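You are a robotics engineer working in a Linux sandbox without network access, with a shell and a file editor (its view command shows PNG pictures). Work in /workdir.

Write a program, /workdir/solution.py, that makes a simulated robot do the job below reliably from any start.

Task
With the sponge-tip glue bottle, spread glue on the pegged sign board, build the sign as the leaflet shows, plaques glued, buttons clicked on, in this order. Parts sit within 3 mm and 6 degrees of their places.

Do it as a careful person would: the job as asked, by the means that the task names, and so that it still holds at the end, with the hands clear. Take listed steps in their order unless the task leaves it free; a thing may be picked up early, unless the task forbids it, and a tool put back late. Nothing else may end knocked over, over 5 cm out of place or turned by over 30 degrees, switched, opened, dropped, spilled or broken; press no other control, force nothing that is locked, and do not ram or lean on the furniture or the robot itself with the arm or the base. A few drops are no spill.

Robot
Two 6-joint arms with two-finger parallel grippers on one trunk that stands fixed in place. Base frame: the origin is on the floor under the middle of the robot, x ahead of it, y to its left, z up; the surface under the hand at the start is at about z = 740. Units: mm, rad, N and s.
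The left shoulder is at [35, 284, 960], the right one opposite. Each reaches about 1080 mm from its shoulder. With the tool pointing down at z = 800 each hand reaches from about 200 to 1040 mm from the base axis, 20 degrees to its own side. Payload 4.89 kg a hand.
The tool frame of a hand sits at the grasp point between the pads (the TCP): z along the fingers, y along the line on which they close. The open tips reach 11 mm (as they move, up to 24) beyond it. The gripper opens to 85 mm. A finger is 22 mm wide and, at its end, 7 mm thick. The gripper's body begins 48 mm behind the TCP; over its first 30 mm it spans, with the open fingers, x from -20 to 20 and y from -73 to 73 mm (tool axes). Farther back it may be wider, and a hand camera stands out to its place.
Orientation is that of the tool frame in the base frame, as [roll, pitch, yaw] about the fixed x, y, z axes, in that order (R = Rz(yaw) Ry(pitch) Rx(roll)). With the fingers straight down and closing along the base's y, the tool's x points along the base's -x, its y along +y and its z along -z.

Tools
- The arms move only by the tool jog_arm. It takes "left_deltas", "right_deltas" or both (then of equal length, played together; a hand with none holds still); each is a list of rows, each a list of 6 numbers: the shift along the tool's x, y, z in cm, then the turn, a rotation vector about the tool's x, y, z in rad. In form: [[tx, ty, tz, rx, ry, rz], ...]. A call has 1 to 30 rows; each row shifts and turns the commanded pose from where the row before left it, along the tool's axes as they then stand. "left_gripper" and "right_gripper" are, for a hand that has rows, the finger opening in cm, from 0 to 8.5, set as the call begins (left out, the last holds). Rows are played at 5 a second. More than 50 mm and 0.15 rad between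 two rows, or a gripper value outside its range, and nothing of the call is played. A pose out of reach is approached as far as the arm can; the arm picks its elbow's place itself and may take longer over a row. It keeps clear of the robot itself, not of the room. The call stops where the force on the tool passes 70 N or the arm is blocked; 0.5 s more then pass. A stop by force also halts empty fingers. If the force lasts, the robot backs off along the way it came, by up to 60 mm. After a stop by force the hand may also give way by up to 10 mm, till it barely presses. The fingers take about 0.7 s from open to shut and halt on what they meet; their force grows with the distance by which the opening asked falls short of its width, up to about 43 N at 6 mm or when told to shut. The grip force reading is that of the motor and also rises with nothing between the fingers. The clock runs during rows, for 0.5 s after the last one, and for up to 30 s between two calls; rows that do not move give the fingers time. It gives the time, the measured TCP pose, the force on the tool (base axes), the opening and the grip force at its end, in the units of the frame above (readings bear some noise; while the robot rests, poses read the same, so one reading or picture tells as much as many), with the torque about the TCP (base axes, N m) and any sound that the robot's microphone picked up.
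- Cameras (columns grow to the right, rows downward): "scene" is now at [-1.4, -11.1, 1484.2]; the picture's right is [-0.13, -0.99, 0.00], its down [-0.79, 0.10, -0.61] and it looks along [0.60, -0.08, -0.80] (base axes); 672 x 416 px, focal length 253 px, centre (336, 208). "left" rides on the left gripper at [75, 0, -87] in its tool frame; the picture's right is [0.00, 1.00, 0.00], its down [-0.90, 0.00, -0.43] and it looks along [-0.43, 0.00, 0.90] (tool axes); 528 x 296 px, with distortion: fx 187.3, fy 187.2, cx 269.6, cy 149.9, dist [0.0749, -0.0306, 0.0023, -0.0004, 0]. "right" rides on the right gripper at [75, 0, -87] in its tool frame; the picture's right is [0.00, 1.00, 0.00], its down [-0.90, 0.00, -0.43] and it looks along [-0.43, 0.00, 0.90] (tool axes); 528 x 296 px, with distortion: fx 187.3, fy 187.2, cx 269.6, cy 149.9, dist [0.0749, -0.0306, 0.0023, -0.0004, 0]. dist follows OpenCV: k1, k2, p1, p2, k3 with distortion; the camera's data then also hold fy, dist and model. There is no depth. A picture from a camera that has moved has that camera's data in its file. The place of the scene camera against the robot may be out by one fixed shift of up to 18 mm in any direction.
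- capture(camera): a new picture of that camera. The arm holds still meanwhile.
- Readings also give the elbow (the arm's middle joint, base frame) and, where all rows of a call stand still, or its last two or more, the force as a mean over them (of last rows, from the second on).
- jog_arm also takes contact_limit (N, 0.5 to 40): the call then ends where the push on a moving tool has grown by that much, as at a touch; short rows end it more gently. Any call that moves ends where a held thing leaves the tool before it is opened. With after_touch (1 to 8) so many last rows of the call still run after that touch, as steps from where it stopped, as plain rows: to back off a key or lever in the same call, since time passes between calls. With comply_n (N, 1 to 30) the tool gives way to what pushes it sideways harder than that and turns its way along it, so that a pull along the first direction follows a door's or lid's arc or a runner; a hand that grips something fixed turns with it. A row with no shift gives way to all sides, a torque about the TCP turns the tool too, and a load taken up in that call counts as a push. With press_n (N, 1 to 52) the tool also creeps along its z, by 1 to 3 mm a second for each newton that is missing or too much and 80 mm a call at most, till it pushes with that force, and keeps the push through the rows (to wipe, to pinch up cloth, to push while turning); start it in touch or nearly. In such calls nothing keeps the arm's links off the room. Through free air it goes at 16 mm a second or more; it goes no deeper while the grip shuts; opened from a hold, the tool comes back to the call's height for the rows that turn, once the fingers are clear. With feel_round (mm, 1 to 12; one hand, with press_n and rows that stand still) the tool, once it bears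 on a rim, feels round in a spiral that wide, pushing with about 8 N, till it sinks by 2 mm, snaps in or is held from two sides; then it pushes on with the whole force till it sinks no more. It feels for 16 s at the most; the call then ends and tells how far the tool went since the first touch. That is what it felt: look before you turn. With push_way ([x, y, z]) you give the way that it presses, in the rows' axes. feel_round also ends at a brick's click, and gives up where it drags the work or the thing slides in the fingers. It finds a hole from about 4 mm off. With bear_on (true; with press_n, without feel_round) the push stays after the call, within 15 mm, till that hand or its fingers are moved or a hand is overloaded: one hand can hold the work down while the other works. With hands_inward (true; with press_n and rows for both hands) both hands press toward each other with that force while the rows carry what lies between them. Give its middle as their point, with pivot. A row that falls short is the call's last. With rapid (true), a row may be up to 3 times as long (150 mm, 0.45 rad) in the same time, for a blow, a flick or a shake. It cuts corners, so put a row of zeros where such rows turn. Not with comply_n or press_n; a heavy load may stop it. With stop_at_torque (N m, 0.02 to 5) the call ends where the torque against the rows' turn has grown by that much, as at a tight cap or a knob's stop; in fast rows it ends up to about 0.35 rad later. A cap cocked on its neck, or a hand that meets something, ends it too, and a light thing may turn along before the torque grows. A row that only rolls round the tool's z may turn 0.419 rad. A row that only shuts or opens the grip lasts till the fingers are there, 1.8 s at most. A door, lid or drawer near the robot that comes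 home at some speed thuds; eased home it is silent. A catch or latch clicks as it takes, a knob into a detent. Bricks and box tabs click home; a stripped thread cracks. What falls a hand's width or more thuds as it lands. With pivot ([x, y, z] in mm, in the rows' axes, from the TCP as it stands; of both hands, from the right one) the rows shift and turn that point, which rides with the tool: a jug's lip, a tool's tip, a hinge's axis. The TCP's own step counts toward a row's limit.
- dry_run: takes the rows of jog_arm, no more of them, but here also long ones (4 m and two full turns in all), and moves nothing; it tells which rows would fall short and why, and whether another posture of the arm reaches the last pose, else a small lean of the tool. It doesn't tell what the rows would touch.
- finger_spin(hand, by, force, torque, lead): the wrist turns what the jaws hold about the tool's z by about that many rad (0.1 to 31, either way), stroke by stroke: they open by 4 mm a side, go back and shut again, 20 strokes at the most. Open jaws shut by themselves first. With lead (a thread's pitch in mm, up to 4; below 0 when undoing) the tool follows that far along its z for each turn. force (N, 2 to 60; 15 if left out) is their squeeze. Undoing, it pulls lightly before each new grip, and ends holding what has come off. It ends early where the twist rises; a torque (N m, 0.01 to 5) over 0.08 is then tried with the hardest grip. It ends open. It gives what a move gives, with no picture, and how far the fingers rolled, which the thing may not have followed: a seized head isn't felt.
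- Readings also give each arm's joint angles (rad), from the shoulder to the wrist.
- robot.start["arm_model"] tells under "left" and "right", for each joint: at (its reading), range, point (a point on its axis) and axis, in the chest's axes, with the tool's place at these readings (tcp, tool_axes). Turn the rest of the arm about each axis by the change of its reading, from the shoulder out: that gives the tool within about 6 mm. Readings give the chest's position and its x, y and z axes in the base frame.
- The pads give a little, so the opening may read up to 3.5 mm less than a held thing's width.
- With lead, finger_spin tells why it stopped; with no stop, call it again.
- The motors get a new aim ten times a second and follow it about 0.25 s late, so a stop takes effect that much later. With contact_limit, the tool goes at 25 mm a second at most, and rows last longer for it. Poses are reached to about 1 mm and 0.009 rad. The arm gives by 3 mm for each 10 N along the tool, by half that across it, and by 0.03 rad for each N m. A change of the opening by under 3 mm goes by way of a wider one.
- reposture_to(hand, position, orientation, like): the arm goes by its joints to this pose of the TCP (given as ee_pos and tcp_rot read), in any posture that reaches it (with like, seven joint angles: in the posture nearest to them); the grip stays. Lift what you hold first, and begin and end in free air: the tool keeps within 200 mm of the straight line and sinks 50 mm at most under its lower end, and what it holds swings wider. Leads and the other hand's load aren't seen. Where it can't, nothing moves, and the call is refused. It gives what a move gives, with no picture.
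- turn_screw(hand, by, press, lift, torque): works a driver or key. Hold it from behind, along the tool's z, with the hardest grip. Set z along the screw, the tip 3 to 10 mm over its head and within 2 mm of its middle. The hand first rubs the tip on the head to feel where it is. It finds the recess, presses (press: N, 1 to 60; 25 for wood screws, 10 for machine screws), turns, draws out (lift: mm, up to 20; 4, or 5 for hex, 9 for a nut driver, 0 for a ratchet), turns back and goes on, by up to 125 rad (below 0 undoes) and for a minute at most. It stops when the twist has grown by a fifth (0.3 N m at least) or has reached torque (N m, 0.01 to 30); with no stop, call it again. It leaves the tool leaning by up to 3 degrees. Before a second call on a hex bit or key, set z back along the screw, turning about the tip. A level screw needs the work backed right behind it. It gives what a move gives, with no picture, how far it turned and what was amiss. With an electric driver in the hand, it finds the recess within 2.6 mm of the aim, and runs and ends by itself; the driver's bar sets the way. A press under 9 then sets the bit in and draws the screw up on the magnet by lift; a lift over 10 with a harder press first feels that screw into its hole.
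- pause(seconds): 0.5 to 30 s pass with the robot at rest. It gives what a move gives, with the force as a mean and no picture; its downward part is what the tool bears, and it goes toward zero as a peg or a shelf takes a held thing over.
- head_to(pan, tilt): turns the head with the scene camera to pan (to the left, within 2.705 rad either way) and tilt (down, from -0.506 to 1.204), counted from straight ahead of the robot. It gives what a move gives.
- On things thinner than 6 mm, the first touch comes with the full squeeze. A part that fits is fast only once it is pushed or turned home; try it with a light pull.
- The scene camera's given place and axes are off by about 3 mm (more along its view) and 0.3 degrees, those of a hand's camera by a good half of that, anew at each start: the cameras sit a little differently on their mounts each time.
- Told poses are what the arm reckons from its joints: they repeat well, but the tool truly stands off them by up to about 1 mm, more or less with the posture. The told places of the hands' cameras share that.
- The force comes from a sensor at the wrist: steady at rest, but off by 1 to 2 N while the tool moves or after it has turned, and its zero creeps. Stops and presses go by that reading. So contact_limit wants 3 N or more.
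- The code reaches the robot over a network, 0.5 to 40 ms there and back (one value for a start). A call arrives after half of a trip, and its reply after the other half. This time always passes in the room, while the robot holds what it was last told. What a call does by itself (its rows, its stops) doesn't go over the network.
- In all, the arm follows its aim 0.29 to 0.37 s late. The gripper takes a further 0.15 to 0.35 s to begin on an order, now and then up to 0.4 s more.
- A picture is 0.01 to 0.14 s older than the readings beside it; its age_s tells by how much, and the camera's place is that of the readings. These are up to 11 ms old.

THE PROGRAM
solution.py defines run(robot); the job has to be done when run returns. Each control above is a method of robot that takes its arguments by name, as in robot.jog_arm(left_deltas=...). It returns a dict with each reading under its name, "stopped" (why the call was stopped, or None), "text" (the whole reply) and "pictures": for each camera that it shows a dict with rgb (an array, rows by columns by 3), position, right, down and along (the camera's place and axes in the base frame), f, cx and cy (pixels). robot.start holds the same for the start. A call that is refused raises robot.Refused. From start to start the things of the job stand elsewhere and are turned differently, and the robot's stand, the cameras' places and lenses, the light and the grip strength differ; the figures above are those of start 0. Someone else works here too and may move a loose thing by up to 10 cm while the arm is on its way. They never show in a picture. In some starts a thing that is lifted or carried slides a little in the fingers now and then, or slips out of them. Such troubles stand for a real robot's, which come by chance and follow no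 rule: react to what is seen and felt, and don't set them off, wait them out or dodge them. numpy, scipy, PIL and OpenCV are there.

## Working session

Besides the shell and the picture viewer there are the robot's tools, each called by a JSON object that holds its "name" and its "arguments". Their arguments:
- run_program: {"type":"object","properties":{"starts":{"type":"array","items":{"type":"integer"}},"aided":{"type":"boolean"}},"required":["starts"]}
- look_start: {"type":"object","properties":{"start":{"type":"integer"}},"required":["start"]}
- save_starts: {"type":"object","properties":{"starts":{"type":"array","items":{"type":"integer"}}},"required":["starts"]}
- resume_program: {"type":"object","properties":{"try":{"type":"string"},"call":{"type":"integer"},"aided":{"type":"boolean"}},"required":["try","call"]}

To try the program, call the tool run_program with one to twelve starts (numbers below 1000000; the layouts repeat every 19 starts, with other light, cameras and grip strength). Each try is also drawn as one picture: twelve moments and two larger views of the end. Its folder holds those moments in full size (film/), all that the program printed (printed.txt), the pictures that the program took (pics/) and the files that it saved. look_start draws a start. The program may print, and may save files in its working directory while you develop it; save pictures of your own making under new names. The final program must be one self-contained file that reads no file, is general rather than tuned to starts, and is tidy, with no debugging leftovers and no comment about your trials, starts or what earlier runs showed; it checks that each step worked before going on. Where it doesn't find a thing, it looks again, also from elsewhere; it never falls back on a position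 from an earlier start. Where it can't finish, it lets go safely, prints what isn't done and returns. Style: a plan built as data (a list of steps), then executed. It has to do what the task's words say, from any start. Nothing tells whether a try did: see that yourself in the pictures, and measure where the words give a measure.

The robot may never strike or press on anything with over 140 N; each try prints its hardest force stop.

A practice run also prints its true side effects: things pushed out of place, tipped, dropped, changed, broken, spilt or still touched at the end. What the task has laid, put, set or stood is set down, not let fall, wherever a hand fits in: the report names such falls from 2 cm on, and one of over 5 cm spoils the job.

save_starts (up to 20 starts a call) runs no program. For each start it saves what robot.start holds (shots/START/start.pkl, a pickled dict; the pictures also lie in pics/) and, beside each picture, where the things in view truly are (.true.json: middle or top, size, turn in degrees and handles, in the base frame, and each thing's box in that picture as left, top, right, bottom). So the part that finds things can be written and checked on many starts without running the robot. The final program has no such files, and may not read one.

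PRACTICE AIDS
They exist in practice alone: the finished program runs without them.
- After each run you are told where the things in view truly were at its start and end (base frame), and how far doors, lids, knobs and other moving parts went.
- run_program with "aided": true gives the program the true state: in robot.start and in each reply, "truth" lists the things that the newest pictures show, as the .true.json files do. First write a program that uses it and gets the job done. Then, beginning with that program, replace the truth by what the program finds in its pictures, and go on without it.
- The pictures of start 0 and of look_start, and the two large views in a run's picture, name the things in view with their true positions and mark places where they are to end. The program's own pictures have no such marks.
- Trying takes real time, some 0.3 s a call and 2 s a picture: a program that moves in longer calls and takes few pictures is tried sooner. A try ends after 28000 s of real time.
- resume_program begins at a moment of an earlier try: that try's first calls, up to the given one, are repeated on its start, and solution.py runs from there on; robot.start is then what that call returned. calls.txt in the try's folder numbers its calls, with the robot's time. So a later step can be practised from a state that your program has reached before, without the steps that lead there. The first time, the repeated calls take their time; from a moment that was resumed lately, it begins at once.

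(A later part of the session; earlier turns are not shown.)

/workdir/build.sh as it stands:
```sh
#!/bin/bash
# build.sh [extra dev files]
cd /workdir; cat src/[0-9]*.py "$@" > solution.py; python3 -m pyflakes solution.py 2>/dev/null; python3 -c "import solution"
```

```bash
cd /workdir && cat dev/hooks.py dev/hooks2.py dev/lib.py dev/ed.py; ls runs; head -50 v/truth.txt
```

```text
# ---- development hooks ----
import pickle, time, traceback
LOG = []
_look = Arm.look
def _look2(self):
    reply = self.robot.capture(camera=self.hand)
    v = View(reply["pictures"][self.hand], self.mount, self.pose, self.opening)
    v.index = sum(e[0] == 'view' for e in LOG)
    c = dict(reply["pictures"][self.hand]); c['rgb'] = cv2.imencode('.png', np.asarray(c['rgb']))[1]
    LOG.append(('view', dict(c, hand=self.hand, mount=self.mount, tool=self.pose, w=self.opening, t=reply.get('t'), truth=reply.get('truth'))))
    return v
Arm.look = _look2
TRACE = []
def note(*a):
    with np.printoptions(precision=2, suppress=True, linewidth=200):
        TRACE.append(' '.join(f'{x:.2f}' if isinstance(x, (float, np.floating)) else str(x) for x in a))
_read = Arm.read
def _read2(self, reply):
    self.reply = reply
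    return _read(self, reply)
Arm.read = _read2
_play = Arm.play
def _play2(self, rows, opening=None, **options):
    want = self.pose
    for r in rows: want = want @ motion(np.array(r) * [10, 10, 10, 1, 1, 1])
    try:
        return _play(self, rows, opening, **options)
    finally:
        r = self.reply; options.pop('push_way', 0)
        extra = {k: v for k, v in r.items() if not k.startswith(('left_', 'right_', 'chest', 'head')) and 'joints allow' not in k and k not in ('stopped', 'text', 't', 'pictures', 'truth')}
        note('   .', r['t'], self.hand[0], len(rows), options, opening, 'at', place_of(self.pose), 'err', offset(want, self.pose) * [1, 1, 1, 1e3, 1e3, 1e3], 'F', r[self.hand + '_ft_force'], 'w', self.opening, (r['stopped'] or '')[:150].replace('the force on the tool changed by as much as was asked', 'TOUCH').split('; the commanded')[0], extra or '')
Arm.play = _play2
def dump():
    pickle.dump(LOG, open('log.pkl', 'wb')); open('trace.txt', 'w').write('\n'.join(TRACE) + '\n')
K6 = np.array([1, 1, 1, 1e3, 1e3, 1e3])
MAXSET = 3
def wrapm(cls, name, after=None, before=None):
    f = getattr(cls, name)
    def g(self, *a, **k):
        b = before(self, *a) if before else None
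        r = f(self, *a, **k)
        if after: after(self, r, b, *a)
        return r
    setattr(cls, name, g)
FITS = []
_fit = fit
def fit(*a, **k):
    r = _fit(*a, **k); FITS.append(r); return r
_identify = identify
def identify(*a, **k):
    n = len(FITS); r = _identify(*a, **k); del FITS[n:]; FITS.append(Fit(r.pose, r.score, r.seen, r.colour)); return r
def state(j): return dict(board=j.board, mounted=[(t.kind.name, t.pose) for t in j.mounted], loose=[(t.kind.name, t.pose) for t in j.loose], leaflet=j.leaflet and j.leaflet.pose, middle=j.middle)
def _sv(j, r, b, *a):
    LOG.append(('survey', dict(state(j), mats=j.mats, views=(b, nviews()))))
    note('SURVEY', b, nviews(), 'board', place_of(j.board), 'leaf', place_of(j.leaflet.pose), j.leaflet.score, '; '.join(f'{t.kind.name} {t.score:.2f}' + (f' {np.rint(place_of(t.pose))} t{np.degrees(tilt_of(t.pose)):.0f}' if t.kind in (BUTTON, BOTTLE, SNOWFLAKE) or t.score < .5 else '') for t in j.loose), 'N', len(j.loose) + len(j.mounted))
def nviews(): return sum(e[0] == 'view' for e in LOG)
wrapm(Workplace, 'survey', _sv, lambda *a: nviews())
def _rf(j, r, b, thing, views):
    LOG.append(('refit', dict(kind=thing.kind.name, before=b[0], after=thing.pose, ok=r, views=[v.index for v in views])))
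    f = FITS[b[1]:]
    note(' refit', thing.kind.name, [v.index for v in views], r, np.array([x.score for x in f]), 'col', f[0].colour, 'moved', offset(b[0], thing.pose) * K6, 'z', thing.pose[2, 3], 'tilt', np.degrees(tilt_of(f[0].pose)), np.degrees(tilt_of(thing.pose)))
wrapm(Handling, 'refit', _rf, lambda j, t, v: (t.pose, len(FITS)))
wrapm(Handling, 'choose', lambda j, g, b, *a: note(' choose', g.arm.hand, place_of(g.thing.pose), 'merit', g.merit, 'hold', place_of(g.hold), 'w', g.width, 'tilt', 180 - np.degrees(tilt_of(g.thing.pose @ g.hold)), 'room', clearance(g.thing.pose @ g.hold, g.width, j.around(g.thing.pose, g.thing))))
def _ll(j, v, b, arm):
    LOG.append(('load', dict(state(j), kind=arm.held.kind.name, before=b[0], after=arm.held.pose, view=v.index)))
    note(' load', arm.held.kind.name, v.index, np.array([x.score for x in FITS[b[1]:]]), 'change', offset(b[0], arm.held.pose) * K6, 'loose', offset(b[0], inv(arm.pose) @ FITS[-1].pose) * K6)
wrapm(Handling, 'look_at_load', _ll, lambda j, arm: (arm.held.pose, len(FITS)))
wrapm(Job, 'follow_board', lambda j, r, b, v: note(' board', v.index, FITS[-1].score, FITS[-1].seen, (offset(b, j.board) * K6)[[0, 1, 5]]), lambda j, v: j.board)
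def _cs(j, r, b, arm, part):
    LOG.append(('seat', dict(state(j), view=nviews() - 1)))
    note(' seat', part.kind.name, FITS[b].score, offset(j.board @ part.pose, FITS[b].pose) * K6)
wrapm(Job, 'check_seat', _cs, lambda *a: len(FITS))
class TooMany(Exception): pass
NSET = [0]
def _si(self, text):
    Exception.__init__(self, text); NSET[0] += 1
    note('SETBACK', text, 'view', nviews() - 1, np.array([f.score for f in FITS[-3:]]), [f.name for f in traceback.extract_stack()[-6:-1] if f.name != 'g'])
    if NSET[0] > MAXSET: raise TooMany(text)
Setback.__init__ = _si
_execute = execute
def execute(job, step, *a):
    global JOB
    JOB = job; note('STEP', step.text); r = _execute(job, step, *a); dump(); return r
_run = run
def run(robot):
    try: _run(robot)
    except TooMany as e: print('too many setbacks', e)
    except Exception: note(traceback.format_exc()); print('crash')
    LOG.append(('end', state(JOB))); print('setbacks', NSET[0]); dump()
import glob,sys,pickle,json,time
sys.path.insert(0,'/workdir/dev')
_src=''.join(open(f).read() for f in sorted(glob.glob('/workdir/src/[0-9]*.py')))
import os
open(f'/tmp/sol{os.getpid()}','w').write(_src); os.system(f'cp /tmp/sol{os.getpid()} /workdir/dev/.s{os.getpid()}; mv /workdir/dev/.s{os.getpid()} /workdir/dev/sol.py')
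from sol import *
import sol
from mont import mont
np.set_printoptions(precision=2,suppress=True,linewidth=170)
def mkview(c,mount=np.eye(4)):
    T=shift(*c['p']); T[:3,:3]=c['R']; return View(c,mount,T,c['w'])
def truth(s): return json.load(open(f'/workdir/shots/{s%19}/pics/000_scene.true.json'))['things']
def draw(view,items,scale=3,crop=None,cue=None,mask=True):
    im=np.clip(view.image[:,:,::-1]*185,0,255) if cue is None else np.dstack([np.clip(view.cue(cue),0,1)*255]*3)
    im=np.ascontiguousarray(im.astype(np.uint8))
    if mask: im[view.clear<.5,0]=np.maximum(im[view.clear<.5,0],90)
    im=cv2.resize(im,None,fx=scale,fy=scale,interpolation=cv2.INTER_CUBIC); allp=[]
    for shape,pose in items:
        e,b=shape.seen_from(apply(inv(pose),place_of(view.camera)))
        px=(view.project(apply(pose,e['at']))+.5)*scale-.5; allp.append(px)
        for p,bb in zip(np.rint(px).astype(int),b):
            if 0<=p[0]<im.shape[1] and 0<=p[1]<im.shape[0]: im[p[1]:p[1]+1+(scale>4),p[0]:p[0]+1+(scale>4)]=(255,255,0) if bb else (255,0,255)
    if crop:
        c=np.vstack(allp[:1]).mean(0); im=cv2.getRectSubPix(im,crop,tuple(map(float,np.clip(np.rint(c),0,[im.shape[1]-1,im.shape[0]-1]))))
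    return im
from u import load
def fileview(f,w=85,mount=np.eye(4)):
    c=load(f); v=View(c); C=shift(*CAMERA_IN_TOOL); C[:3,:3]=np.array([[0,1,0],[-.903,0,-.4297],[-.4297,0,.903]]).T
    return View(c,mount,v.told@inv(C),w)
from scipy.optimize import least_squares
def fitdims(make,q0,obs,names,sp=(5,5,5,.05,.05,.05),iters=4,reach=(3,2,1.5,1.5),qs=3.):
    """obs: list of (views,pose); shape params fitted with frozen sample counts"""
    q=np.array(q0,float); counts=[]; orig=sol.spaced; state={'i':None}
    def sp_(a,b,s):
        a,b=np.asarray(a,float),np.asarray(b,float)
        if state['i'] is None: n=max(1,round(norm(b-a)/s)); counts.append(n)
        else: n=counts[state['i']]; state['i']+=1
        return a+np.outer((np.arange(n)+.5)/n,b-a),norm(b-a)/n
    sol.spaced=sp_; make(q)
    def mk(q): state['i']=0; return make(q)
    poses=[p for _,p in obs]; n=len(q)
    for it in range(iters):
        sh=mk(q); J=np.array([(mk(q+.01*e).edges['at']-sh.edges['at'])/.01 for e in np.eye(n)])
        from scipy.spatial import cKDTree
        tree=cKDTree(np.c_[sh.edges['at'],sh.edges['along']]); S=[]
        for k,(vs,_) in enumerate(obs):
            for v in vs:
                s=Sighting(v,sh,poses[k],None)
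                if len(s.edges)>3: s.match(inv(v.camera)@poses[k],reach[min(it,len(reach)-1)]); S.append((s,k,tree.query(np.c_[s.edges['at'],s.edges['along']])[1],s.edges['at'].copy(),inv(v.camera)))
        def res(z):
            o=[];P=[nudged(p,z[n+6*k:n+6*k+6]*[1,1,1,.01,.01,.01]) for k,p in enumerate(poses)]
            for s,k,i,b,C in S:
                s.edges['at']=b+np.tensordot(z[:n],J[:,i],1); o.append(s.misses(C@P[k])*np.sqrt(s.weights))
            return np.r_[np.concatenate(o),(q+z[:n]-q0)/qs*.2,np.concatenate([offset(o_[1],p)/sp*.2 for o_,p in zip(obs,P)])]
        z=least_squares(res,np.zeros(n+6*len(obs)),loss='soft_l1',f_scale=.25,max_nfev=15).x
        r=res(z); q=q+z[:n]; poses=[nudged(p,z[n+6*k:n+6*k+6]*[1,1,1,.01,.01,.01]) for k,p in enumerate(poses)]
    sh=mk(q); sol.spaced=orig
    print(' '.join(f'{a}={b:.2f}' for a,b in zip(names.split(),q)),'med %.2f'%np.median(np.abs(r[r!=0])))
    return q,sh,poses
def loadlog(run):
    d=glob.glob(f'/workdir/runs/{run}')[0]; L=pickle.load(open(d+'/log.pkl','rb')); V=[]; M={}
    for k,c in L:
        if k=='view' and not np.allclose(c['mount'],np.eye(4)): M[c['hand']]=c['mount']
    class Lazy(list):
        def __getitem__(s,i):
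            if isinstance(i,slice): return [s[j] for j in range(*i.indices(len(s)))]
            c=list.__getitem__(s,i)
            if isinstance(c,dict):
                v=View(dict(c,rgb=cv2.imdecode(c['rgb'],1)),M.get(c['hand'],np.eye(4)),c['tool'],c['w']); v.c=c; v.index=i; s[i]=c=v
            return c
    return Lazy([c for k,c in L if k=='view']),[e for e in L if e[0]!='view']
def sub(f,a,b,n=1):
    import glob
    f=glob.glob(f'/workdir/src/{f}*')[0]; s=open(f).read(); assert s.count(a)>=1,('missing',a); assert n!=1 or s.count(a)==1,('many',a); open(f,'w').write(s.replace(a,b))
def cut(f,a,b,new):
    """replace from start of a up to (not including) b"""
    import glob
    f=glob.glob(f'/workdir/src/{f}*')[0]; s=open(f).read(); i=s.index(a); j=s.index(b,i+len(a)) if b else len(s); open(f,'w').write(s[:i]+new+s[j:])
002_start14
003_start14
004_start14
005_start0
005_start13
005_start17
005_start5
005_start6
005_start8
006_start13
007_start0
007_start2
007_start3
007_start4
007_start7
008_start0
== 0 [562.8, 190.8, 1007.2] [512.2, -337, 1055.3] [-0.129, 0.92] [-0.1, -0.2, 960.1] [('scene', 253.4, (416, 672, 3)), ('right', 187.3, (296, 528, 3)), ('left', 187.3, (296, 528, 3))]
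   sponge-tip glue bottle [547, -107, 770] [33, 33, 98] 0 90 [751, 789] 
   pegged sign board [591, -40, 761] [160, 310, 42] -90 0 [740, 782] 
   gingham plaque [703, 331, 750] [116, 58, 8] -97 0 [746, 754] 
   drilled red h letter [421, 332, 749] [44, 48, 12] 46 6 [740, 758] 
   drilled red o letter [682, 207, 752] [44, 48, 12] -1 0 [746, 758] 
   gingham plaque [594, 313, 750] [116, 58, 8] -92 0 [746, 754] 
   drilled green h letter [574, 197, 752] [44, 48, 12] 59 0 [746, 758] 
   drilled green o letter [733, 131, 752] [44, 48, 12] 88 0 [746, 758] 
   gingham plaque [500, 312, 750] [116, 58, 8] -88 0 [746, 754] 
   drilled red h letter [415, 234, 746] [44, 48, 12] -103 0 [740, 752] 
   drilled red o letter [464, 109, 752] [44, 48, 12] -34 0 [746, 758] 
   long frame rail [596, -355, 756] [16, 310, 20] -90 0 [746, 766] 
   short frame rail [514, -305, 756] [126, 16, 20] 0 0 [746, 766] 
   gold snowflake [406, -282, 745] [29, 28, 10] -86 0 [740, 750] 
   long frame rail [596, -405, 756] [16, 310, 20] -90 0 [746, 766] 
   short frame rail [633, -494, 750] [126, 16, 20] -137 0 [740, 760] 
== 1 [602.3, 165.5, 1029] [566.1, -330.7, 986.6] [-045, 0.902] [-0.1, -0.1, 960] [('scene', 262.9, (416, 672, 3)), ('right', 187.3, (296, 528, 3)), ('left', 187.3, (296, 528, 3))]
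   sponge-tip glue bottle [613, -201, 795] [33, 33, 98] 12 0 [746, 844] 
   pegged sign board [606, -33, 761] [160, 310, 42] -88 0 [740, 782] 
   gingham plaque [749, 270, 749] [116, 58, 8] 13 5 [740, 758] 
   drilled red h letter [503, 130, 752] [44, 48, 12] 34 0 [746, 758] 
   drilled red o letter [678, 190, 752] [44, 48, 12] -100 0 [746, 758] 
   gingham plaque [609, 393, 749] [116, 58, 8] -79 4 [740, 758] 
   drilled green h letter [761, 116, 746] [44, 48, 12] 38 0 [740, 752] 
   drilled green o letter [591, 267, 752] [44, 48, 12] 151 0 [746, 758] 
   gingham plaque [488, 247, 750] [116, 58, 8] 113 0 [746, 754] 
   drilled red h letter [670, 115, 752] [44, 48, 12] -90 0 [746, 758] 
   drilled red o letter [591, 121, 752] [44, 48, 12] -63 0 [746, 758] 
   long frame rail [596, -355, 756] [16, 310, 20] -90 0 [746, 766] 
   short frame rail [629, -502, 750] [126, 16, 20] -63 0 [740, 760] 
   gold snowflake [573, -294, 751] [29, 28, 10] 173 0 [746, 756] 
   long frame rail [596, -405, 756] [16, 310, 20] -90 0 [746, 766] 
   short frame rail [494, -148, 750] [126, 16, 20] -177 0 [740, 760] 
== 2 [575.5, 168.4, 1083.1] [587.8, -327.6, 999] [-0.161, 0.956] [-0, 0.1, 959.8] [('scene', 305.6, (416, 672, 3)), ('right', 187.3, (296, 528, 3)), ('left', 187.3, (296, 528, 3))]
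   sponge-tip glue bottle [317, -243, 789] [33, 33, 98] -127 0 [740, 838] 
   pegged sign board [478, -30, 761] [160, 310, 42] -89 0 [740, 782] 
   gingham plaque [576, 302, 750] [116, 58, 8] -89 0 [746, 754] 
   drilled red h letter [342, 111, 752] [44, 48, 12] 54 0 [746, 758] 
   drilled red o letter [442, 200, 752] [44, 48, 12] 170 0 [746, 758] 
   gingham plaque [485, 345, 750] [116, 58, 8] -90 0 [746, 754] 
   drilled green h letter [347, 198, 752] [44, 48, 12] 53 0 [746, 758] 
   drilled green o letter [719, 230, 746] [44, 48, 12] -131 0 [740, 752] 
   gingham plaque [351, 356, 750] [116, 58, 8] 140 0 [746, 754] 
   drilled red h letter [598, 192, 752] [44, 48, 12] 70 0 [746, 758] 
   drilled red o letter [455, 121, 752] [44, 48, 12] -172 0 [746, 758] 
   long frame rail [659, -392, 756] [16, 310, 20] -89 0 [746, 766] 
   short frame rail [437, -309, 756] [126, 16, 20] 1 0 [746, 766] 
   gold snowflake [451, -176, 751] [29, 28, 10] -115 0 [746, 756] 
   long frame rail [491, -483, 753] [16, 310, 20] -67 3 [740, 767] 
```

```bash
cd /workdir && ./build.sh dev/hooks.py dev/hooks2.py && grep -A17 '== 7 ' v/truth.txt
```

```text
== 7 [606.6, 101.9, 1021.8] [650.8, -442.1, 1032.6] [-0.126, 0.941] [-0.1, -0.2, 960] [('scene', 267.1, (416, 672, 3)), ('right', 187.3, (296, 528, 3)), ('left', 187.3, (296, 528, 3))]
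   sponge-tip glue bottle [639, -488, 789] [33, 33, 98] 56 0 [740, 838] 
   pegged sign board [541, -40, 761] [160, 310, 42] -90 0 [740, 782] 
   gingham plaque [635, 303, 750] [116, 58, 8] -88 0 [746, 754] 
   drilled red h letter [673, 120, 752] [44, 48, 12] 2 0 [746, 758] 
   drilled red o letter [774, 275, 746] [44, 48, 12] 145 0 [740, 752] 
   gingham plaque [541, 303, 750] [116, 58, 8] -93 0 [746, 754] 
   drilled green h letter [541, 190, 752] [44, 48, 12] -89 0 [746, 758] 
   drilled green o letter [449, 228, 752] [44, 48, 12] -129 0 [746, 758] 
   gingham plaque [439, 344, 750] [116, 58, 8] -61 0 [746, 754] 
   drilled red h letter [659, 190, 752] [44, 48, 12] -35 0 [746, 758] 
   drilled red o letter [378, 96, 749] [44, 48, 12] -153 8 [739, 760] 
   long frame rail [546, -355, 756] [16, 310, 20] -90 0 [746, 766] 
   short frame rail [367, -199, 750] [126, 16, 20] -86 0 [740, 760] 
   gold snowflake [480, -161, 751] [29, 28, 10] -165 0 [746, 756] 
   long frame rail [546, -405, 756] [16, 310, 20] -90 0 [746, 766] 
   short frame rail [629, -189, 756] [126, 16, 20] -166 0 [746, 766] 
== 8 [534.6, 168.6, 1078] [519.2, -213, 1056] [-005, 0.972] [-0, 0, 960] [('scene', 303.3, (416, 672, 3)), ('right', 187.3, (296, 528, 3)), ('left', 187.3, (296, 528, 3))]
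```

View /workdir/start0/pics/000_scene.png

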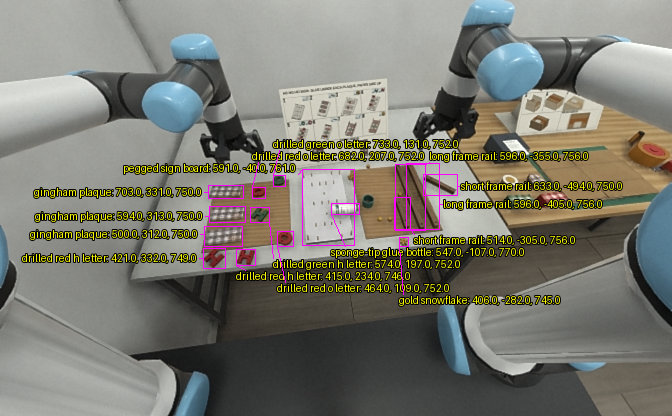

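{"name": "run_program", "arguments": {"starts": [7], "aided": true}}

```text
start 7: the program ran to its end; ended at 579 s after 418 calls; force stops 0; side effects: none; picture: runs/009_start7/film.png
truly, at the start (base frame, mm): sponge-tip glue bottle middle [639.0, -488.0, 789.0], turned 56.0 degrees; pegged sign board middle [541.0, -40.0, 761.0], turned -90.0 degrees; gingham plaque middle [635.0, 303.0, 750.0], turned -88.0 degrees; drilled red h letter middle [673.0, 120.0, 752.0], turned 2.0 degrees; drilled red o letter middle [774.0, 275.0, 746.0], turned 145.0 degrees; gingham plaque middle [541.0, 303.0, 750.0], turned -93.0 degrees; drilled green h letter middle [541.0, 190.0, 752.0], turned -89.0 degrees; drilled green o letter middle [449.0, 228.0, 752.0], turned -129.0 degrees; gingham plaque middle [439.0, 344.0, 750.0], turned -61.0 degrees; drilled red h letter middle [659.0, 190.0, 752.0], turned -35.0 degrees; drilled red o letter middle [378.0, 96.0, 749.0], turned -153.0 degrees; long frame rail middle [546.0, -355.0, 756.0], turned -90.0 degrees; short frame rail middle [367.0, -199.0, 750.0], turned -86.0 degrees; gold snowflake middle [480.0, -161.0, 751.0], turned -165.0 degrees; long frame rail middle [546.0, -405.0, 756.0], turned -90.0 degrees; short frame rail middle [629.0, -189.0, 756.0], turned -166.0 degrees
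truly, at the end (base frame, mm): sponge-tip glue bottle middle [639.0, -487.0, 789.0], turned 55.0 degrees; pegged sign board middle [540.0, -39.0, 761.0], turned -90.0 degrees; gingham plaque middle [447.0, -39.0, 758.0], turned -90.0 degrees; drilled red h letter middle [447.0, -13.0, 768.0], turned -90.0 degrees; drilled red o letter middle [447.0, -66.0, 768.0], turned 90.0 degrees; gingham plaque middle [541.0, -40.0, 758.0], turned 90.0 degrees; drilled green h letter middle [540.0, -12.0, 768.0], turned -90.0 degrees; drilled green o letter middle [541.0, -66.0, 768.0], turned 90.0 degrees; gingham plaque middle [635.0, -39.0, 758.0], turned -90.0 degrees; drilled red h letter middle [634.0, -12.0, 768.0], turned -90.0 degrees; drilled red o letter middle [634.0, -66.0, 768.0], turned 89.0 degrees; long frame rail middle [546.0, -355.0, 756.0], turned -90.0 degrees; short frame rail middle [394.0, -39.0, 764.0], turned -90.0 degrees; gold snowflake middle [588.0, -39.0, 759.0], turned 89.0 degrees; long frame rail middle [546.0, -405.0, 756.0], turned -90.0 degrees; short frame rail middle [688.0, -39.0, 764.0], turned -90.0 degrees
too many setbacks stopped in row 4 (left hand): the arm was blocked (forearm on something outside); the commanded pose is now the measured one
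setbacks 4
```

```bash
cd /workdir && grep -v '^   \.' runs/009*/trace.txt | cut -c1-220 | head -150
```

```text
STEP find the board and the parts
SURVEY 4 22 board [541.54 -40.13 753.68] leaf [ 770.77 -160.67  735.83] 0.75 long rail 0.73; long rail 0.69; short rail 0.84; short rail 0.75; plaque 0.83; plaque 0.81; plaque 0.79; red H 0.84; red H 0.75; red O 0.82; re
STEP spread the glue
 choose right [ 639.96 -487.44  788.22] merit 8.52 hold [-0.  0. 25.] w 33 tilt 0.82 room 60.00
 refit glue bottle [22] True [0.61 0.57 0.61] col 0.09 moved [  0.18   0.16   0.7  -12.67 -20.27  -0.  ] z 788.92 tilt 2.08 2.08
 choose right [ 640.15 -487.28  788.92] merit 8.52 hold [-0.  0. 25.] w 33 tilt 2.08 room 60.00
 refit glue bottle [22, 23] True [0.67 0.62 0.74] col 0.09 moved [-0.11  0.1  -0.18  8.39  2.72 -0.  ] z 788.74 tilt 1.64 1.64
 load glue bottle 24 [0.54 0.57] change [ 0.03 -0.05 -0.11  0.98  1.61  0.  ] loose [-0.04 -0.12  0.03  7.55  9.85 -0.08]
 board 24 0.87 0.71 [ 0.02  0.71 -1.16]
 load glue bottle 26 [0.44 0.5 ] change [ 0.07  0.58 -0.01  0.14  0.25  0.01] loose [ -0.32  -0.28  -0.32 -14.15  14.85  -0.05]
 board 26 0.88 0.75 [-0.18  0.22  0.61]
 load glue bottle 28 [0.61 0.62] change [-0.24 -0.99 -0.21  0.12  2.27  0.01] loose [-0.16 -0.99 -0.22  1.65  8.44  0.01]
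 board 28 0.89 0.70 [ 0.51  0.02 -0.41]
 load glue bottle 30 [0.54 0.61] change [ 0.19  0.15 -0.13  0.17  2.04  0.  ] loose [0.08 0.07 0.04 1.85 9.32 0.01]
 board 30 0.88 0.70 [-0.19 -0.12  0.03]
 load glue bottle 32 [0.55 0.55] change [-0.16 -0.03 -0.03 -0.16  1.15  0.  ] loose [-0.35 -0.05  0.2  -1.38  7.53  0.02]
 board 32 0.86 0.76 [-0.02  0.34 -0.86]
 load glue bottle 34 [0.5  0.55] change [ 0.68  0.32 -0.09  0.13  0.95 -0.  ] loose [-0.   -0.09  1.   -4.72 11.29  0.03]
 board 34 0.87 0.74 [-0.1  -0.18  0.81]
 load glue bottle 36 [0.6 0.6] change [0.14 0.9  0.01 0.66 0.66 0.  ] loose [ 0.03  0.88  0.15  1.93  3.27 -0.02]
STEP put on plaque 1 of 3
 choose left [439.47 344.06 749.45] merit 8.00 hold [-15.     0.    17.37] w 58 tilt 0.40 room 41.91
 refit plaque [37] True [0.77 0.76 0.76] col 0.89 moved [ 0.16 -0.31  0.3  -0.63  6.85  0.7 ] z 749.75 tilt 0.81 0.01
 choose left [439.63 343.75 749.75] merit 8.00 hold [-15.     0.    17.37] w 58 tilt 0.01 room 41.68
 refit plaque [37, 38] True [0.75 0.74 0.73] col 0.89 moved [-0.01  0.05 -0.27 -0.78 -0.47 -0.59] z 749.48 tilt 0.33 0.06
 load plaque 39 [0.77 0.77] change [ 0.21  0.06 -0.16 -1.56 -3.62  0.83] loose [ 0.18  0.06 -0.14 -4.87 -5.86  0.52]
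 board 39 0.73 0.53 [-0.05 -1.16  0.55]
 board 40 0.77 0.54 [-0.39  0.35  0.85]
 seat plaque 0.76 [ 0.62 -0.31  0.08  1.17 -3.4   2.32]
STEP put on plaque 2 of 3
 choose left [541.51 302.96 749.35] merit 7.97 hold [-15.     0.    17.37] w 58 tilt 0.32 room 19.97
 refit plaque [41] True [0.84 0.84 0.84] col 0.89 moved [ 0.04  0.29  0.45  3.54  4.31 -0.51] z 749.80 tilt 1.04 0.00
 choose left [541.55 303.26 749.8 ] merit 7.97 hold [-15.     0.    17.37] w 58 tilt 0.00 room 19.88
 refit plaque [41, 42] True [0.79 0.79 0.76] col 0.87 moved [-0.14  0.07 -0.47  0.43 -0.08 -0.16] z 749.33 tilt 0.50 0.03
 load plaque 43 [0.75 0.75] change [ 0.26  0.45 -0.5   0.22  0.38 -1.42] loose [ 0.29  0.45 -0.57  0.61  0.95 -1.36]
 board 43 0.74 0.80 [ 0.32  0.01 -0.62]
 board 44 0.75 0.78 [-0.16  0.39 -0.2 ]
 seat plaque 0.75 [ 0.24 -0.27  0.08 -0.74  0.81  1.99]
STEP put on plaque 3 of 3
 choose left [635.66 302.85 749.54] merit 7.92 hold [-15.     0.    17.37] w 58 tilt 0.32 room 60.00
 refit plaque [45] True [0.81 0.81 0.81] col 0.90 moved [-0.52  0.01  0.11 -0.78  5.56  0.42] z 749.65 tilt 0.38 0.00
 choose left [635.14 302.86 749.65] merit 7.92 hold [-15.     0.    17.37] w 58 tilt 0.00 room 60.00
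 refit plaque [45, 46] True [0.76 0.76 0.76] col 0.87 moved [ 0.31  0.02  0.06 -0.24 -0.11 -0.1 ] z 749.71 tilt 0.15 0.02
 load plaque 47 [0.8 0.8] change [ 0.13  0.1  -0.   -1.58 -5.4  -2.35] loose [ 0.04  0.1   0.09 -5.22 -9.33 -2.66]
 board 47 0.76 0.63 [-0.16  0.11  0.22]
 board 48 0.75 0.61 [-0.29  0.14 -1.52]
 seat plaque 0.77 [ 0.3   0.33  0.08 -0.44 -4.96  0.96]
STEP put on snowflake 1 of 2
 choose right [ 480.43 -160.17  752.31] merit 8.20 hold [ 0.    0.   21.04] w 30 tilt 0.93 room 16.20
 refit snowflake [49] True [0.88 0.9  0.9 ] col 0.55 moved [  0.    -0.19  -2.15 -15.44  -5.01  -7.33] z 750.16 tilt 0.27 0.00
 choose right [ 480.43 -160.36  750.16] merit 8.20 hold [ 0.    0.   21.04] w 30 tilt 0.00 room 15.04
 refit snowflake [49, 50] True [0.88 0.89 0.89] col 0.55 moved [-0.03  0.04  0.29  0.    0.01  0.81] z 750.45 tilt 0.20 0.00
 load snowflake 51 [0.84 0.83] change [ 0.03  0.69 -0.05  0.17 -0.35 -9.68] loose [ 0.35  0.66 -0.54  8.66 -9.26 -6.8 ]
 board 51 0.76 0.34 [0.34 0.42 1.4 ]
 board 52 0.77 0.36 [-0.18  0.26 -0.74]
 seat snowflake 0.85 [ -0.52  -0.04   0.49  -0.96 -15.31 -11.13]
STEP put on snowflake 2 of 2
 choose right [ 724.73 -240.23  750.01] merit 8.22 hold [ 0.    0.   21.04] w 30 tilt 1.00 room 30.83
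 refit snowflake [53] True [0.92 0.92] col 0.60 moved [  2.58   0.34  -2.67  17.36 -79.24  10.79] z 747.34 tilt 4.03 4.03
 choose right [ 727.31 -239.88  747.34] merit 7.52 hold [ 0.    0.   21.04] w 30 tilt 4.03 room 3.97
 refit snowflake [53, 54] True [0.85 0.82 0.83] col 0.57 moved [ 0.23  0.27 -3.45  2.84 18.98 -4.88] z 743.88 tilt 2.96 2.96
 load snowflake 55 [0.75 0.82] change [ 0.04  0.96  0.   -0.    0.71 -0.18] loose [ 0.81  0.92 -0.77  2.92 48.43  1.87]
 board 55 0.72 0.45 [-0.02  0.13 -3.  ]
 board 56 0.72 0.51 [-0.07  0.05  0.15]
 seat snowflake 0.91 [ -0.33  -0.35  -0.16  -3.39  -8.87 -11.37]
STEP put on red H 1 of 3
 choose left [659.98 189.99 751.65] merit 8.37 hold [12.    0.   19.31] w 48 tilt 0.23 room 23.24
 refit red H [57] True [0.81 0.8  0.8 ] col 0.79 moved [-0.06 -0.1  -1.    1.52  3.78  6.61] z 750.64 tilt 0.85 0.00
 choose left [659.92 189.89 750.64] merit 8.37 hold [12.    0.   19.31] w 48 tilt 0.00 room 22.94
 refit red H [57, 58] True [0.87 0.86 0.91] col 0.78 moved [-0.02 -0.    0.35 -0.14 -0.2  -1.5 ] z 751.00 tilt 0.59 0.01
 load red H 59 [0.82 0.84] change [-0.11  0.28  0.22 -0.81 -0.13  0.19] loose [ -0.84   0.27   1.06  -9.3  -15.13  -2.71]
 board 59 0.77 0.61 [ 0.02 -1.    2.15]
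 board 60 0.78 0.64 [ 0.04 -0.07 -0.22]
 seat red H 0.85 [ -0.44  -0.89  -0.92 -15.41   4.32  -6.61]
STEP put on green H 2 of 3
 choose left [541.75 189.98 751.33] merit 8.53 hold [12.    0.   19.31] w 48 tilt 0.40 room 31.50
 refit green H [61] True [0.78 0.73 0.76] col 0.84 moved [ -0.16  -0.63  -1.4  -23.35   9.73  -2.39] z 749.94 tilt 1.25 1.25
 choose left [541.59 189.35 749.94] merit 8.53 hold [12.    0.   19.31] w 48 tilt 1.25 room 31.60
 refit green H [61, 62] True [0.81 0.8  0.85] col 0.67 moved [ 0.02  0.31  0.77 21.56 -2.94  0.37] z 750.71 tilt 0.40 0.00
 load green H 63 [0.81 0.82] change [-0.25  0.11  0.03 -0.02 -1.39 -2.85] loose [ -0.83   0.09   0.74  -1.23 -17.69  -3.01]
 board 63 0.77 0.55 [-0.02  0.15 -0.8 ]
 board 64 0.78 0.58 [-0.16  0.15  0.43]
 seat green H 0.78 [ -0.12  -0.35  -0.14 -12.91   3.27  -3.92]
STEP put on red H 3 of 3
 choose left [673.12 120.2  751.47] merit 8.55 hold [12.    0.   19.31] w 48 tilt 0.41 room 31.10
 refit red H [65] True [0.86 0.85 0.85] col 0.85 moved [ 0.44 -0.29  0.66  4.67  5.39  7.38] z 752.14 tilt 0.65 0.00
 choose left [673.56 119.92 752.14] merit 8.54 hold [12.    0.   19.31] w 48 tilt 0.00 room 30.87
 refit red H [65, 66] True [0.87 0.86 0.88] col 0.84 moved [ 0.03  0.18 -1.18  0.02 -0.1  -0.49] z 750.95 tilt 0.25 0.00
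 load red H 67 [0.93 0.94] change [ 0.22  0.15  0.13 -0.14 -0.73  6.58] loose [ 0.08  0.15  0.35 -1.1  -6.26  6.16]
 board 67 0.70 0.64 [0.2  0.07 0.25]
 board 68 0.73 0.68 [ 0.03 -0.13  0.05]
 seat red H 0.90 [ -0.13  -0.72  -0.33 -11.93   9.81  -0.43]
STEP put on red O 1 of 3
 choose left [378.39  96.27 748.63] merit 8.53 hold [ 0.    0.   19.31] w 48 tilt 8.58 room 16.85
 refit red O [69] True [0.87 0.88] col 0.90 moved [  0.54  -0.26   0.13 -22.63  13.39   4.95] z 748.75 tilt 7.88 7.88
 choose left [378.93  96.01 748.75] merit 8.53 hold [ 0.    0.   19.31] w 48 tilt 7.88 room 17.71
 refit red O [69, 70] True [0.86 0.91] col 0.90 moved [  0.02   0.26  -0.29  26.31 -19.77   4.31] z 748.46 tilt 8.96 8.96
 load red O 71 [0.75 0.82] change [ -0.48   0.09   0.05   1.13   1.92 -32.86] loose [ -0.1    0.11  -0.33  36.66  21.88 -18.25]
 board 71 0.72 0.70 [-0.52 -0.45  0.34]
 board 72 0.72 0.71 [0.27 0.06 1.46]
 seat red O 0.81 [ -0.18  -0.2   -0.87 -22.56  12.23 -36.69]
STEP put on green O 2 of 3
 choose left [449.39 228.08 751.12] merit 8.62 hold [ 0.    0.   19.31] w 48 tilt 1.01 room 60.00
 refit green O [73] True [0.77 0.78 0.78] col 0.87 moved [ 0.35  0.13  1.51 -5.92 16.59  5.76] z 752.63 tilt 1.33 0.00
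 choose left [449.74 228.21 752.63] merit 8.62 hold [ 0.    0.   19.31] w 48 tilt 0.00 room 60.00
 refit green O [73, 74] True [0.81 0.81 0.83] col 0.79 moved [ 0.06 -0.02 -1.43  0.17 -0.13 -6.01] z 751.19 tilt 0.91 0.01
 load green O 75 [0.87 0.86] change [ 0.31  0.26  0.03 -0.   -0.84  0.33] loose [ -0.     0.29   0.43  -0.76 -10.63   0.01]
 board 75 0.67 0.86 [0.18 0.4  0.07]
 board 76 0.67 0.86 [ 0.11 -0.15  0.06]
 seat green O 0.77 [ -0.03  -0.7   -1.01 -20.5    8.83 -14.94]
STEP put on red O 3 of 3
 choose left [774.34 275.77 745.58] merit 8.45 hold [ 0.    0.   19.31] w 48 tilt 0.21 room 60.00
 refit red O [77] True [0.91 0.91 0.91] col 0.86 moved [ 0.03 -0.4  -0.87  3.68  0.43 10.91] z 744.70 tilt 0.37 0.00
 choose left [774.38 275.37 744.7 ] merit 8.45 hold [ 0.    0.   19.31] w 48 tilt 0.00 room 60.00
 refit red O [77, 78] True [0.92 0.92 0.93] col 0.85 moved [-0.06 -0.13  0.06 -0.11 -0.16  2.31] z 744.77 tilt 0.65 0.01
 load red O 79 [0.88 0.88] change [ 0.13  0.12 -0.01  0.18 -0.56 -1.32] loose [ 0.    0.14  0.13  0.94 -5.5  -0.94]
 board 79 0.67 0.68 [-0.08  0.21  0.63]
 board 80 0.65 0.69 [ 0.18  0.1  -0.02]
 seat red O 0.83 [-0.05 -0.67 -1.36 -7.59  6.34 -4.55]
STEP put on short rail 1 of 2
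 choose right [ 629.57 -188.58  756.28] merit 7.85 hold [ 0.    0.   22.25] w 16 tilt 0.55 room 46.79
 refit short rail [81] True [0.57 0.61 0.62] col 0.89 moved [ 0.06  0.42 -2.12  7.65  5.92  2.55] z 754.16 tilt 1.93 0.00
 choose right [ 629.63 -188.16  754.16] merit 7.85 hold [ 0.    0.   22.25] w 16 tilt 0.00 room 46.14
 refit short rail [81, 82] True [0.55 0.53 0.48] col 0.84 moved [-0.21 -0.14  0.81  0.04 -0.17 -0.92] z 754.97 tilt 2.93 0.01
 load short rail 83 [0.93 0.93] change [-0.3   0.1  -0.28 -0.   -0.49 -3.32] loose [-0.26  0.1  -0.61  0.86  2.97 -3.39]
 board 83 0.74 0.65 [-0.29  0.49 -0.53]
 board 84 0.75 0.64 [-0.2  -0.09  0.39]
 seat short rail 0.84 [  0.22  -0.61   1.31 -10.28   7.91  -0.81]
STEP put on short rail 2 of 2
 choose right [ 367.35 -198.63  747.47] merit 7.40 hold [ 0.    0.   28.25] w 16 tilt 1.97 room 60.00
 refit short rail [85] True [0.93 0.93 0.93] col 0.89 moved [  0.02   0.49   1.91 -34.     5.3    8.41] z 749.38 tilt 1.00 0.00
 choose right [ 367.37 -198.14  749.38] merit 8.19 hold [ 0.    0.   22.25] w 16 tilt 0.00 room 60.00
 refit short rail [85, 86] True [0.92 0.9  0.88] col 0.89 moved [-0.02 -0.25  0.17  0.11  0.   -1.07] z 749.56 tilt 2.67 0.01
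 load short rail 87 [0.86 0.86] change [ 0.43 -0.23 -0.09  0.01  1.79 -0.41] loose [ 0.47 -0.27 -0.28  2.72  7.62  0.07]
 board 87 0.74 0.63 [0.39 0.11 0.15]
 board 88 0.73 0.63 [ 0.25  0.18 -0.26]
 seat short rail 0.83 [  0.07  -0.11   1.66 -24.47  -5.03   0.97]
STEP put on long rail 1 of 2
 choose right [ 546.18 -354.32  755.42] merit 7.82 hold [ 0.   52.   28.25] w 16 tilt 0.43 room 19.86
 refit long rail [89] True [0.6  0.59 0.59] col 0.95 moved [ 2.06  0.03 -1.15 -6.66  3.54  1.13] z 754.27 tilt 1.19 0.01
 choose right [ 548.24 -354.28  754.27] merit 7.82 hold [ 0.   52.   28.25] w 16 tilt 0.01 room 19.89
 refit long rail [89, 90] False [0.48 0.47 0.39] col 0.86 moved [ 0.  0.  0.  0. -0. -0.] z 754.27 tilt 2.03 0.01
 choose right [ 546.29 -354.56  754.1 ] merit 7.82 hold [ 0.   52.   28.25] w 16 tilt 0.30 room 19.69
 refit long rail [93] True [0.64 0.64 0.64] col 0.93 moved [ 2.4  -0.   -0.63 -4.96 -1.94  1.32] z 753.46 tilt 1.21 0.01
 choose right [ 548.69 -354.56  753.46] merit 7.82 hold [ 0.   52.   28.25] w 16 tilt 0.01 room 19.67
 refit long rail [93, 94] False [0.51 0.5  0.38] col 0.87 moved [ 0.  0.  0. -0.  0.  0.] z 753.46 tilt 2.24 0.01
 choose right [ 546.17 -354.48  754.19] merit 7.82 hold [ 0.   52.   28.25] w 16 tilt 0.42 room 19.71
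 refit long rail [97] True [0.64 0.58 0.63] col 0.95 moved [  0.28  -0.14  -2.27 -17.27 -26.91   0.46] z 751.93 tilt 1.63 1.63
 choose right [ 546.46 -354.62  751.93] merit 7.82 hold [ 0.   52.   28.25] w 16 tilt 1.63 room 19.77
 refit long rail [97, 98] False [0.52 0.46 0.34] col 0.89 moved [ 0.  0.  0. -0. -0.  0.] z 751.93 tilt 1.50 1.63
```

View /workdir/runs/009_start7/film.png

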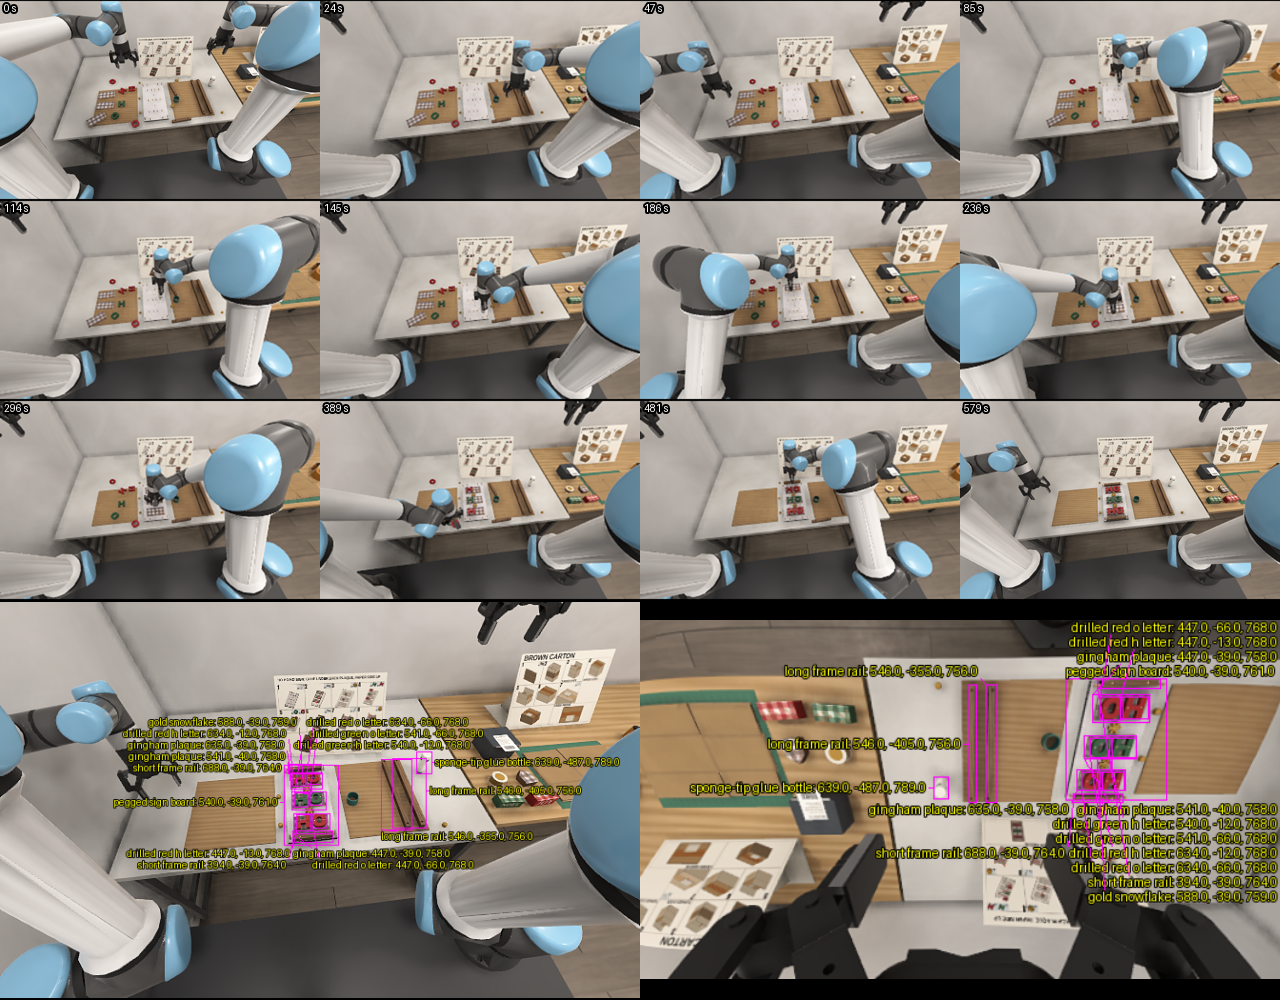

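```bash
cd /workdir && grep -n 'SURVEY' runs/009*/trace.txt | cut -c200-; awk '/STEP put on long rail 1/{f=1} f' runs/009*/trace.txt | tail -n +32 | cut -c1-260; echo; awk '/STEP put on plaque 1/{f=1} /STEP put on plaque 2/{f=0} f' runs/009*/trace.txt | grep '^   \.' | cut -c1-220
```

```text
d H 0.75; red O 0.82; red O 0.81; green H 0.70; green O 0.71; bottle stand 0.69; glue bottle 0.53 [ 640. -487.  788.] t1; snowflake 0.63 [ 480. -160.  752.] t1; snowflake 0.52 [ 725. -240.  750.] t1; button 0.88 [458.  63. 748.] t1; button 0.79 [ 394. -486.  746.] t1; button 0.78 [580.  66. 748.] t1; button 0.77 [735.  60. 748.] t2 N 21
   . 543.20 r 3 {'rapid': True} 85.00 at [ 559.7 -313.7  902.2] err [ 0.2   0.81 -0.36 -5.25  1.    3.51] F [-5.3, 0.1, -0.3] w 85.20  
   . 544.70 r 4 {'rapid': True} 85.00 at [ 669.9 -394.6  902.2] err [ 0.4  -0.09 -0.36 -1.5   4.    2.14] F [-5.6, 0.4, 0.4] w 85.20  
SETBACK the long rail doesn't stay where it was seen view 104 [0.71 0.12 0.13] ['run', 'execute', 'execute', 'mount', 'take']
   . 547.30 r 7 {'rapid': True} 85.00 at [521.4 -90.6 893.7] err [ 0.21  0.33  1.14  0.59 -4.23 -3.86] F [-3.6, 0.0, 0.4] w 85.20  
   . 549.00 r 5 {'rapid': True} 85.00 at [ 492.  -330.4  891.7] err [ 0.81  0.53 -0.86  0.13 -3.35  3.14] F [-4.0, 0.6, 0.2] w 85.20  
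   . 550.80 r 5 {'rapid': True} 85.00 at [ 560.5 -521.5  891.6] err [-0.69 -0.57 -0.96  0.07  6.88  3.35] F [-4.1, 0.5, 0.1] w 85.20  
   . 552.50 r 5 {'rapid': True} 85.00 at [ 711.8 -321.3  892.7] err [ 0.61 -0.37  0.14  1.77 -2.45 -4.55] F [-4.1, 0.7, -0.7] w 85.20  
   . 554.30 r 5 {'rapid': True} 85.00 at [ 821.9 -491.6  893.1] err [ 0.71 -0.67  0.54 -1.79  0.16  1.14] F [-3.8, 0.6, -0.7] w 85.20  
   . 557.00 r 10 {'rapid': True} None at [ 480.1 -419.6 1290.7] err [ 0.2  0.6  0.7 -1.6 -4.  -3.6] F [-4.2, 0.0, -0.2] w 85.20  
   . 559.90 l 11 {'rapid': True} 85.00 at [720.7  49.2 892.4] err [-0.49  0.13 -0.16  0.12 -3.35  0.14] F [1.3, -3.0, -0.2] w 85.20  
   . 562.00 l 7 {'rapid': True} 85.00 at [491.  289.3 893.1] err [-0.19  0.23  0.54  1.79 -0.16  2.05] F [1.2, -2.9, 0.1] w 85.20  
SETBACK stopped in row 4 (left hand): the arm was blocked (forearm on something outside); the commanded pose is now the measured one view 111 [0.71 0.12 0.13] ['look_from', 'travel', 'follow', '_play2', 'play']
   . 564.20 l 5 {'rapid': True} 85.00 at [535.6 395.4 893.5] err [-25.59 -83.67   0.94  -3.44  -0.73  -5.17] F [1.6, -2.7, 0.0] w 85.20 stopped in row 4 (left hand): the arm was blocked (forearm on something outside) {'the left forearm leant on something, up t
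   . 566.30 l 7 {'rapid': True} 85.00 at [721.3  48.3 892.3] err [ 0.11 -0.77 -0.26  3.44  0.74 -0.64] F [0.8, -3.2, 0.4] w 85.20  {'hardest press of base, trunk or arm so far': '46 N', 'stops so far': 1}
   . 568.50 l 7 {'rapid': True} 85.00 at [491.  289.3 892. ] err [-0.19  0.23 -0.56 -3.44 -0.74  1.83] F [0.8, -3.0, 0.3] w 85.20  {'hardest press of base, trunk or arm so far': '46 N', 'stops so far': 1}
SETBACK stopped in row 4 (left hand): the arm was blocked (forearm on something outside); the commanded pose is now the measured one view 113 [0.71 0.12 0.13] ['look_from', 'travel', 'follow', '_play2', 'play']
   . 570.70 l 5 {'rapid': True} 85.00 at [535.4 393.5 892.4] err [-25.79 -85.57  -0.16  -4.87   1.9   -3.17] F [1.2, -3.0, 0.0] w 85.20 stopped in row 4 (left hand): the arm was blocked (forearm on something outside) {'the left forearm leant on something, up t
   . 573.60 l 7 {'rapid': True} 85.00 at [720.3  49.5 892.3] err [-0.89  0.43 -0.26  2.76 -1.91  4.05] F [1.3, -3.3, -0.1] w 85.20  {'hardest press of base, trunk or arm so far': '46 N', 'stops so far': 2}
   . 576.60 l 7 {'rapid': True} 85.00 at [493.4 289.3 892.4] err [ 2.21  0.23 -0.16 -0.84 -1.59 -5.86] F [0.9, -3.3, -0.3] w 85.20  {'hardest press of base, trunk or arm so far': '46 N', 'stops so far': 2}
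SETBACK stopped in row 4 (left hand): the arm was blocked (forearm on something outside); the commanded pose is now the measured one view 115 [0.71 0.12 0.13] ['look_from', 'travel', 'follow', '_play2', 'play']
   . 578.80 l 5 {'rapid': True} 85.00 at [535.3 393.9 893.7] err [-25.89 -85.17   1.14  -6.89  -8.23 -12.79] F [1.4, -3.2, 0.0] w 85.20 stopped in row 4 (left hand): the arm was blocked (forearm on something outside) {'the left forearm leant on something, up t

   . 170.80 r 10 {'rapid': True} None at [ 479.4 -419.7 1290.3] err [-0.5   0.5   0.3  -5.59  0.01 -3.59] F [1.6, 0.4, -0.1] w 58.40  
   . 173.10 l 8 {'rapid': True} 85.00 at [458.2 309.2 867.3] err [-0.4   0.21  0.36  3.    4.73  4.14] F [-0.9, 1.9, 0.5] w 85.20  
   . 174.50 l 3 {'rapid': True} 72.00 at [433.2 357.4 783.7] err [ 0.8   0.5   0.03 -6.76 -1.9  -5.57] F [-0.9, 1.7, 0.3] w 72.40  
   . 176.00 l 4 {} None at [432.8 356.3 779.8] err [ 0.41 -0.66  0.1   4.41 -1.65  4.02] F [-0.9, 2.1, 0.2] w 72.40  
   . 177.50 l 4 {} None at [431.7 357.4 778.8] err [-0.69  0.44 -0.9  -3.26 -2.23 -2.98] F [-0.8, 1.8, 0.4] w 72.40  
   . 178.90 l 4 {} None at [432.7 357.4 780.8] err [0.31 0.44 1.1  0.64 1.05 2.02] F [-0.9, 2.0, 0.6] w 72.40  
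   . 180.30 l 4 {'contact_limit': 6} None at [432.3 357.3 766.4] err [-0.4  -0.1  -0.43  0.    0.    0.  ] F [-0.1, -0.1, -0.4] w 72.40  
   . 182.20 l 1 {} 0 at [432.4 357.3 766.4] err [0.1 0.  0.  0.  0.  0. ] F [0.1, -0.2, -0.1] w 58.00  
   . 183.10 l 1 {} None at [432.4 357.2 776.2] err [ 0.  -0.1 -0.2  0.   0.   0. ] F [0.1, 0.0, -0.4] w 58.00  
   . 186.40 l 13 {'rapid': True} None at [635.7 -24.2 807.2] err [ 0.14 -0.5  -1.1   4.    3.59 -5.33] F [-0.2, 0.2, -0.7] w 58.00  
   . 187.90 l 4 {} None at [635.4 -25.3 796.9] err [-0.06 -0.22  0.2  -1.6  -5.16  2.26] F [-0.3, 0.4, -0.3] w 58.00  
   . 189.30 l 4 {} None at [635.2 -25.2 796.6] err [-0.26 -0.12 -0.1  -0.63  3.03  2.29] F [0.0, 0.4, -0.1] w 58.00  
   . 190.80 l 4 {} None at [635.5 -25.1 796.4] err [ 0.04 -0.02 -0.3  -0.64  5.03  2.29] F [-0.3, 0.4, -0.2] w 58.00  
   . 193.60 l 10 {'contact_limit': 8} None at [635.5 -25.2 774.5] err [-0.   -0.1   2.8   0.01 -2.   -0.01] F [0.9, -0.2, -1.7] w 58.00 stopped in row 10 (left hand): TOUCH {'stopped in row 10 (left hand)': "the force on
   . 195.50 l 6 {'press_n': 15} None at [635.5 -25.2 774.5] err [-0.    0.    0.   -1.01  1.99  0.  ] F [-5.1, 3.1, 14.3] w 58.00  
   . 197.60 l 1 {} 64.00 at [635.5 -25.2 774.4] err [ 0.    0.   -0.1   0.01 -1.   -0.  ] F [0.3, -0.2, 0.5] w 64.00  
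   . 198.60 l 2 {} None at [635.2 -25.  802.4] err [-0.3   0.2  -7.    2.    0.01  0.  ] F [0.3, 0.0, -0.3] w 64.00  
```

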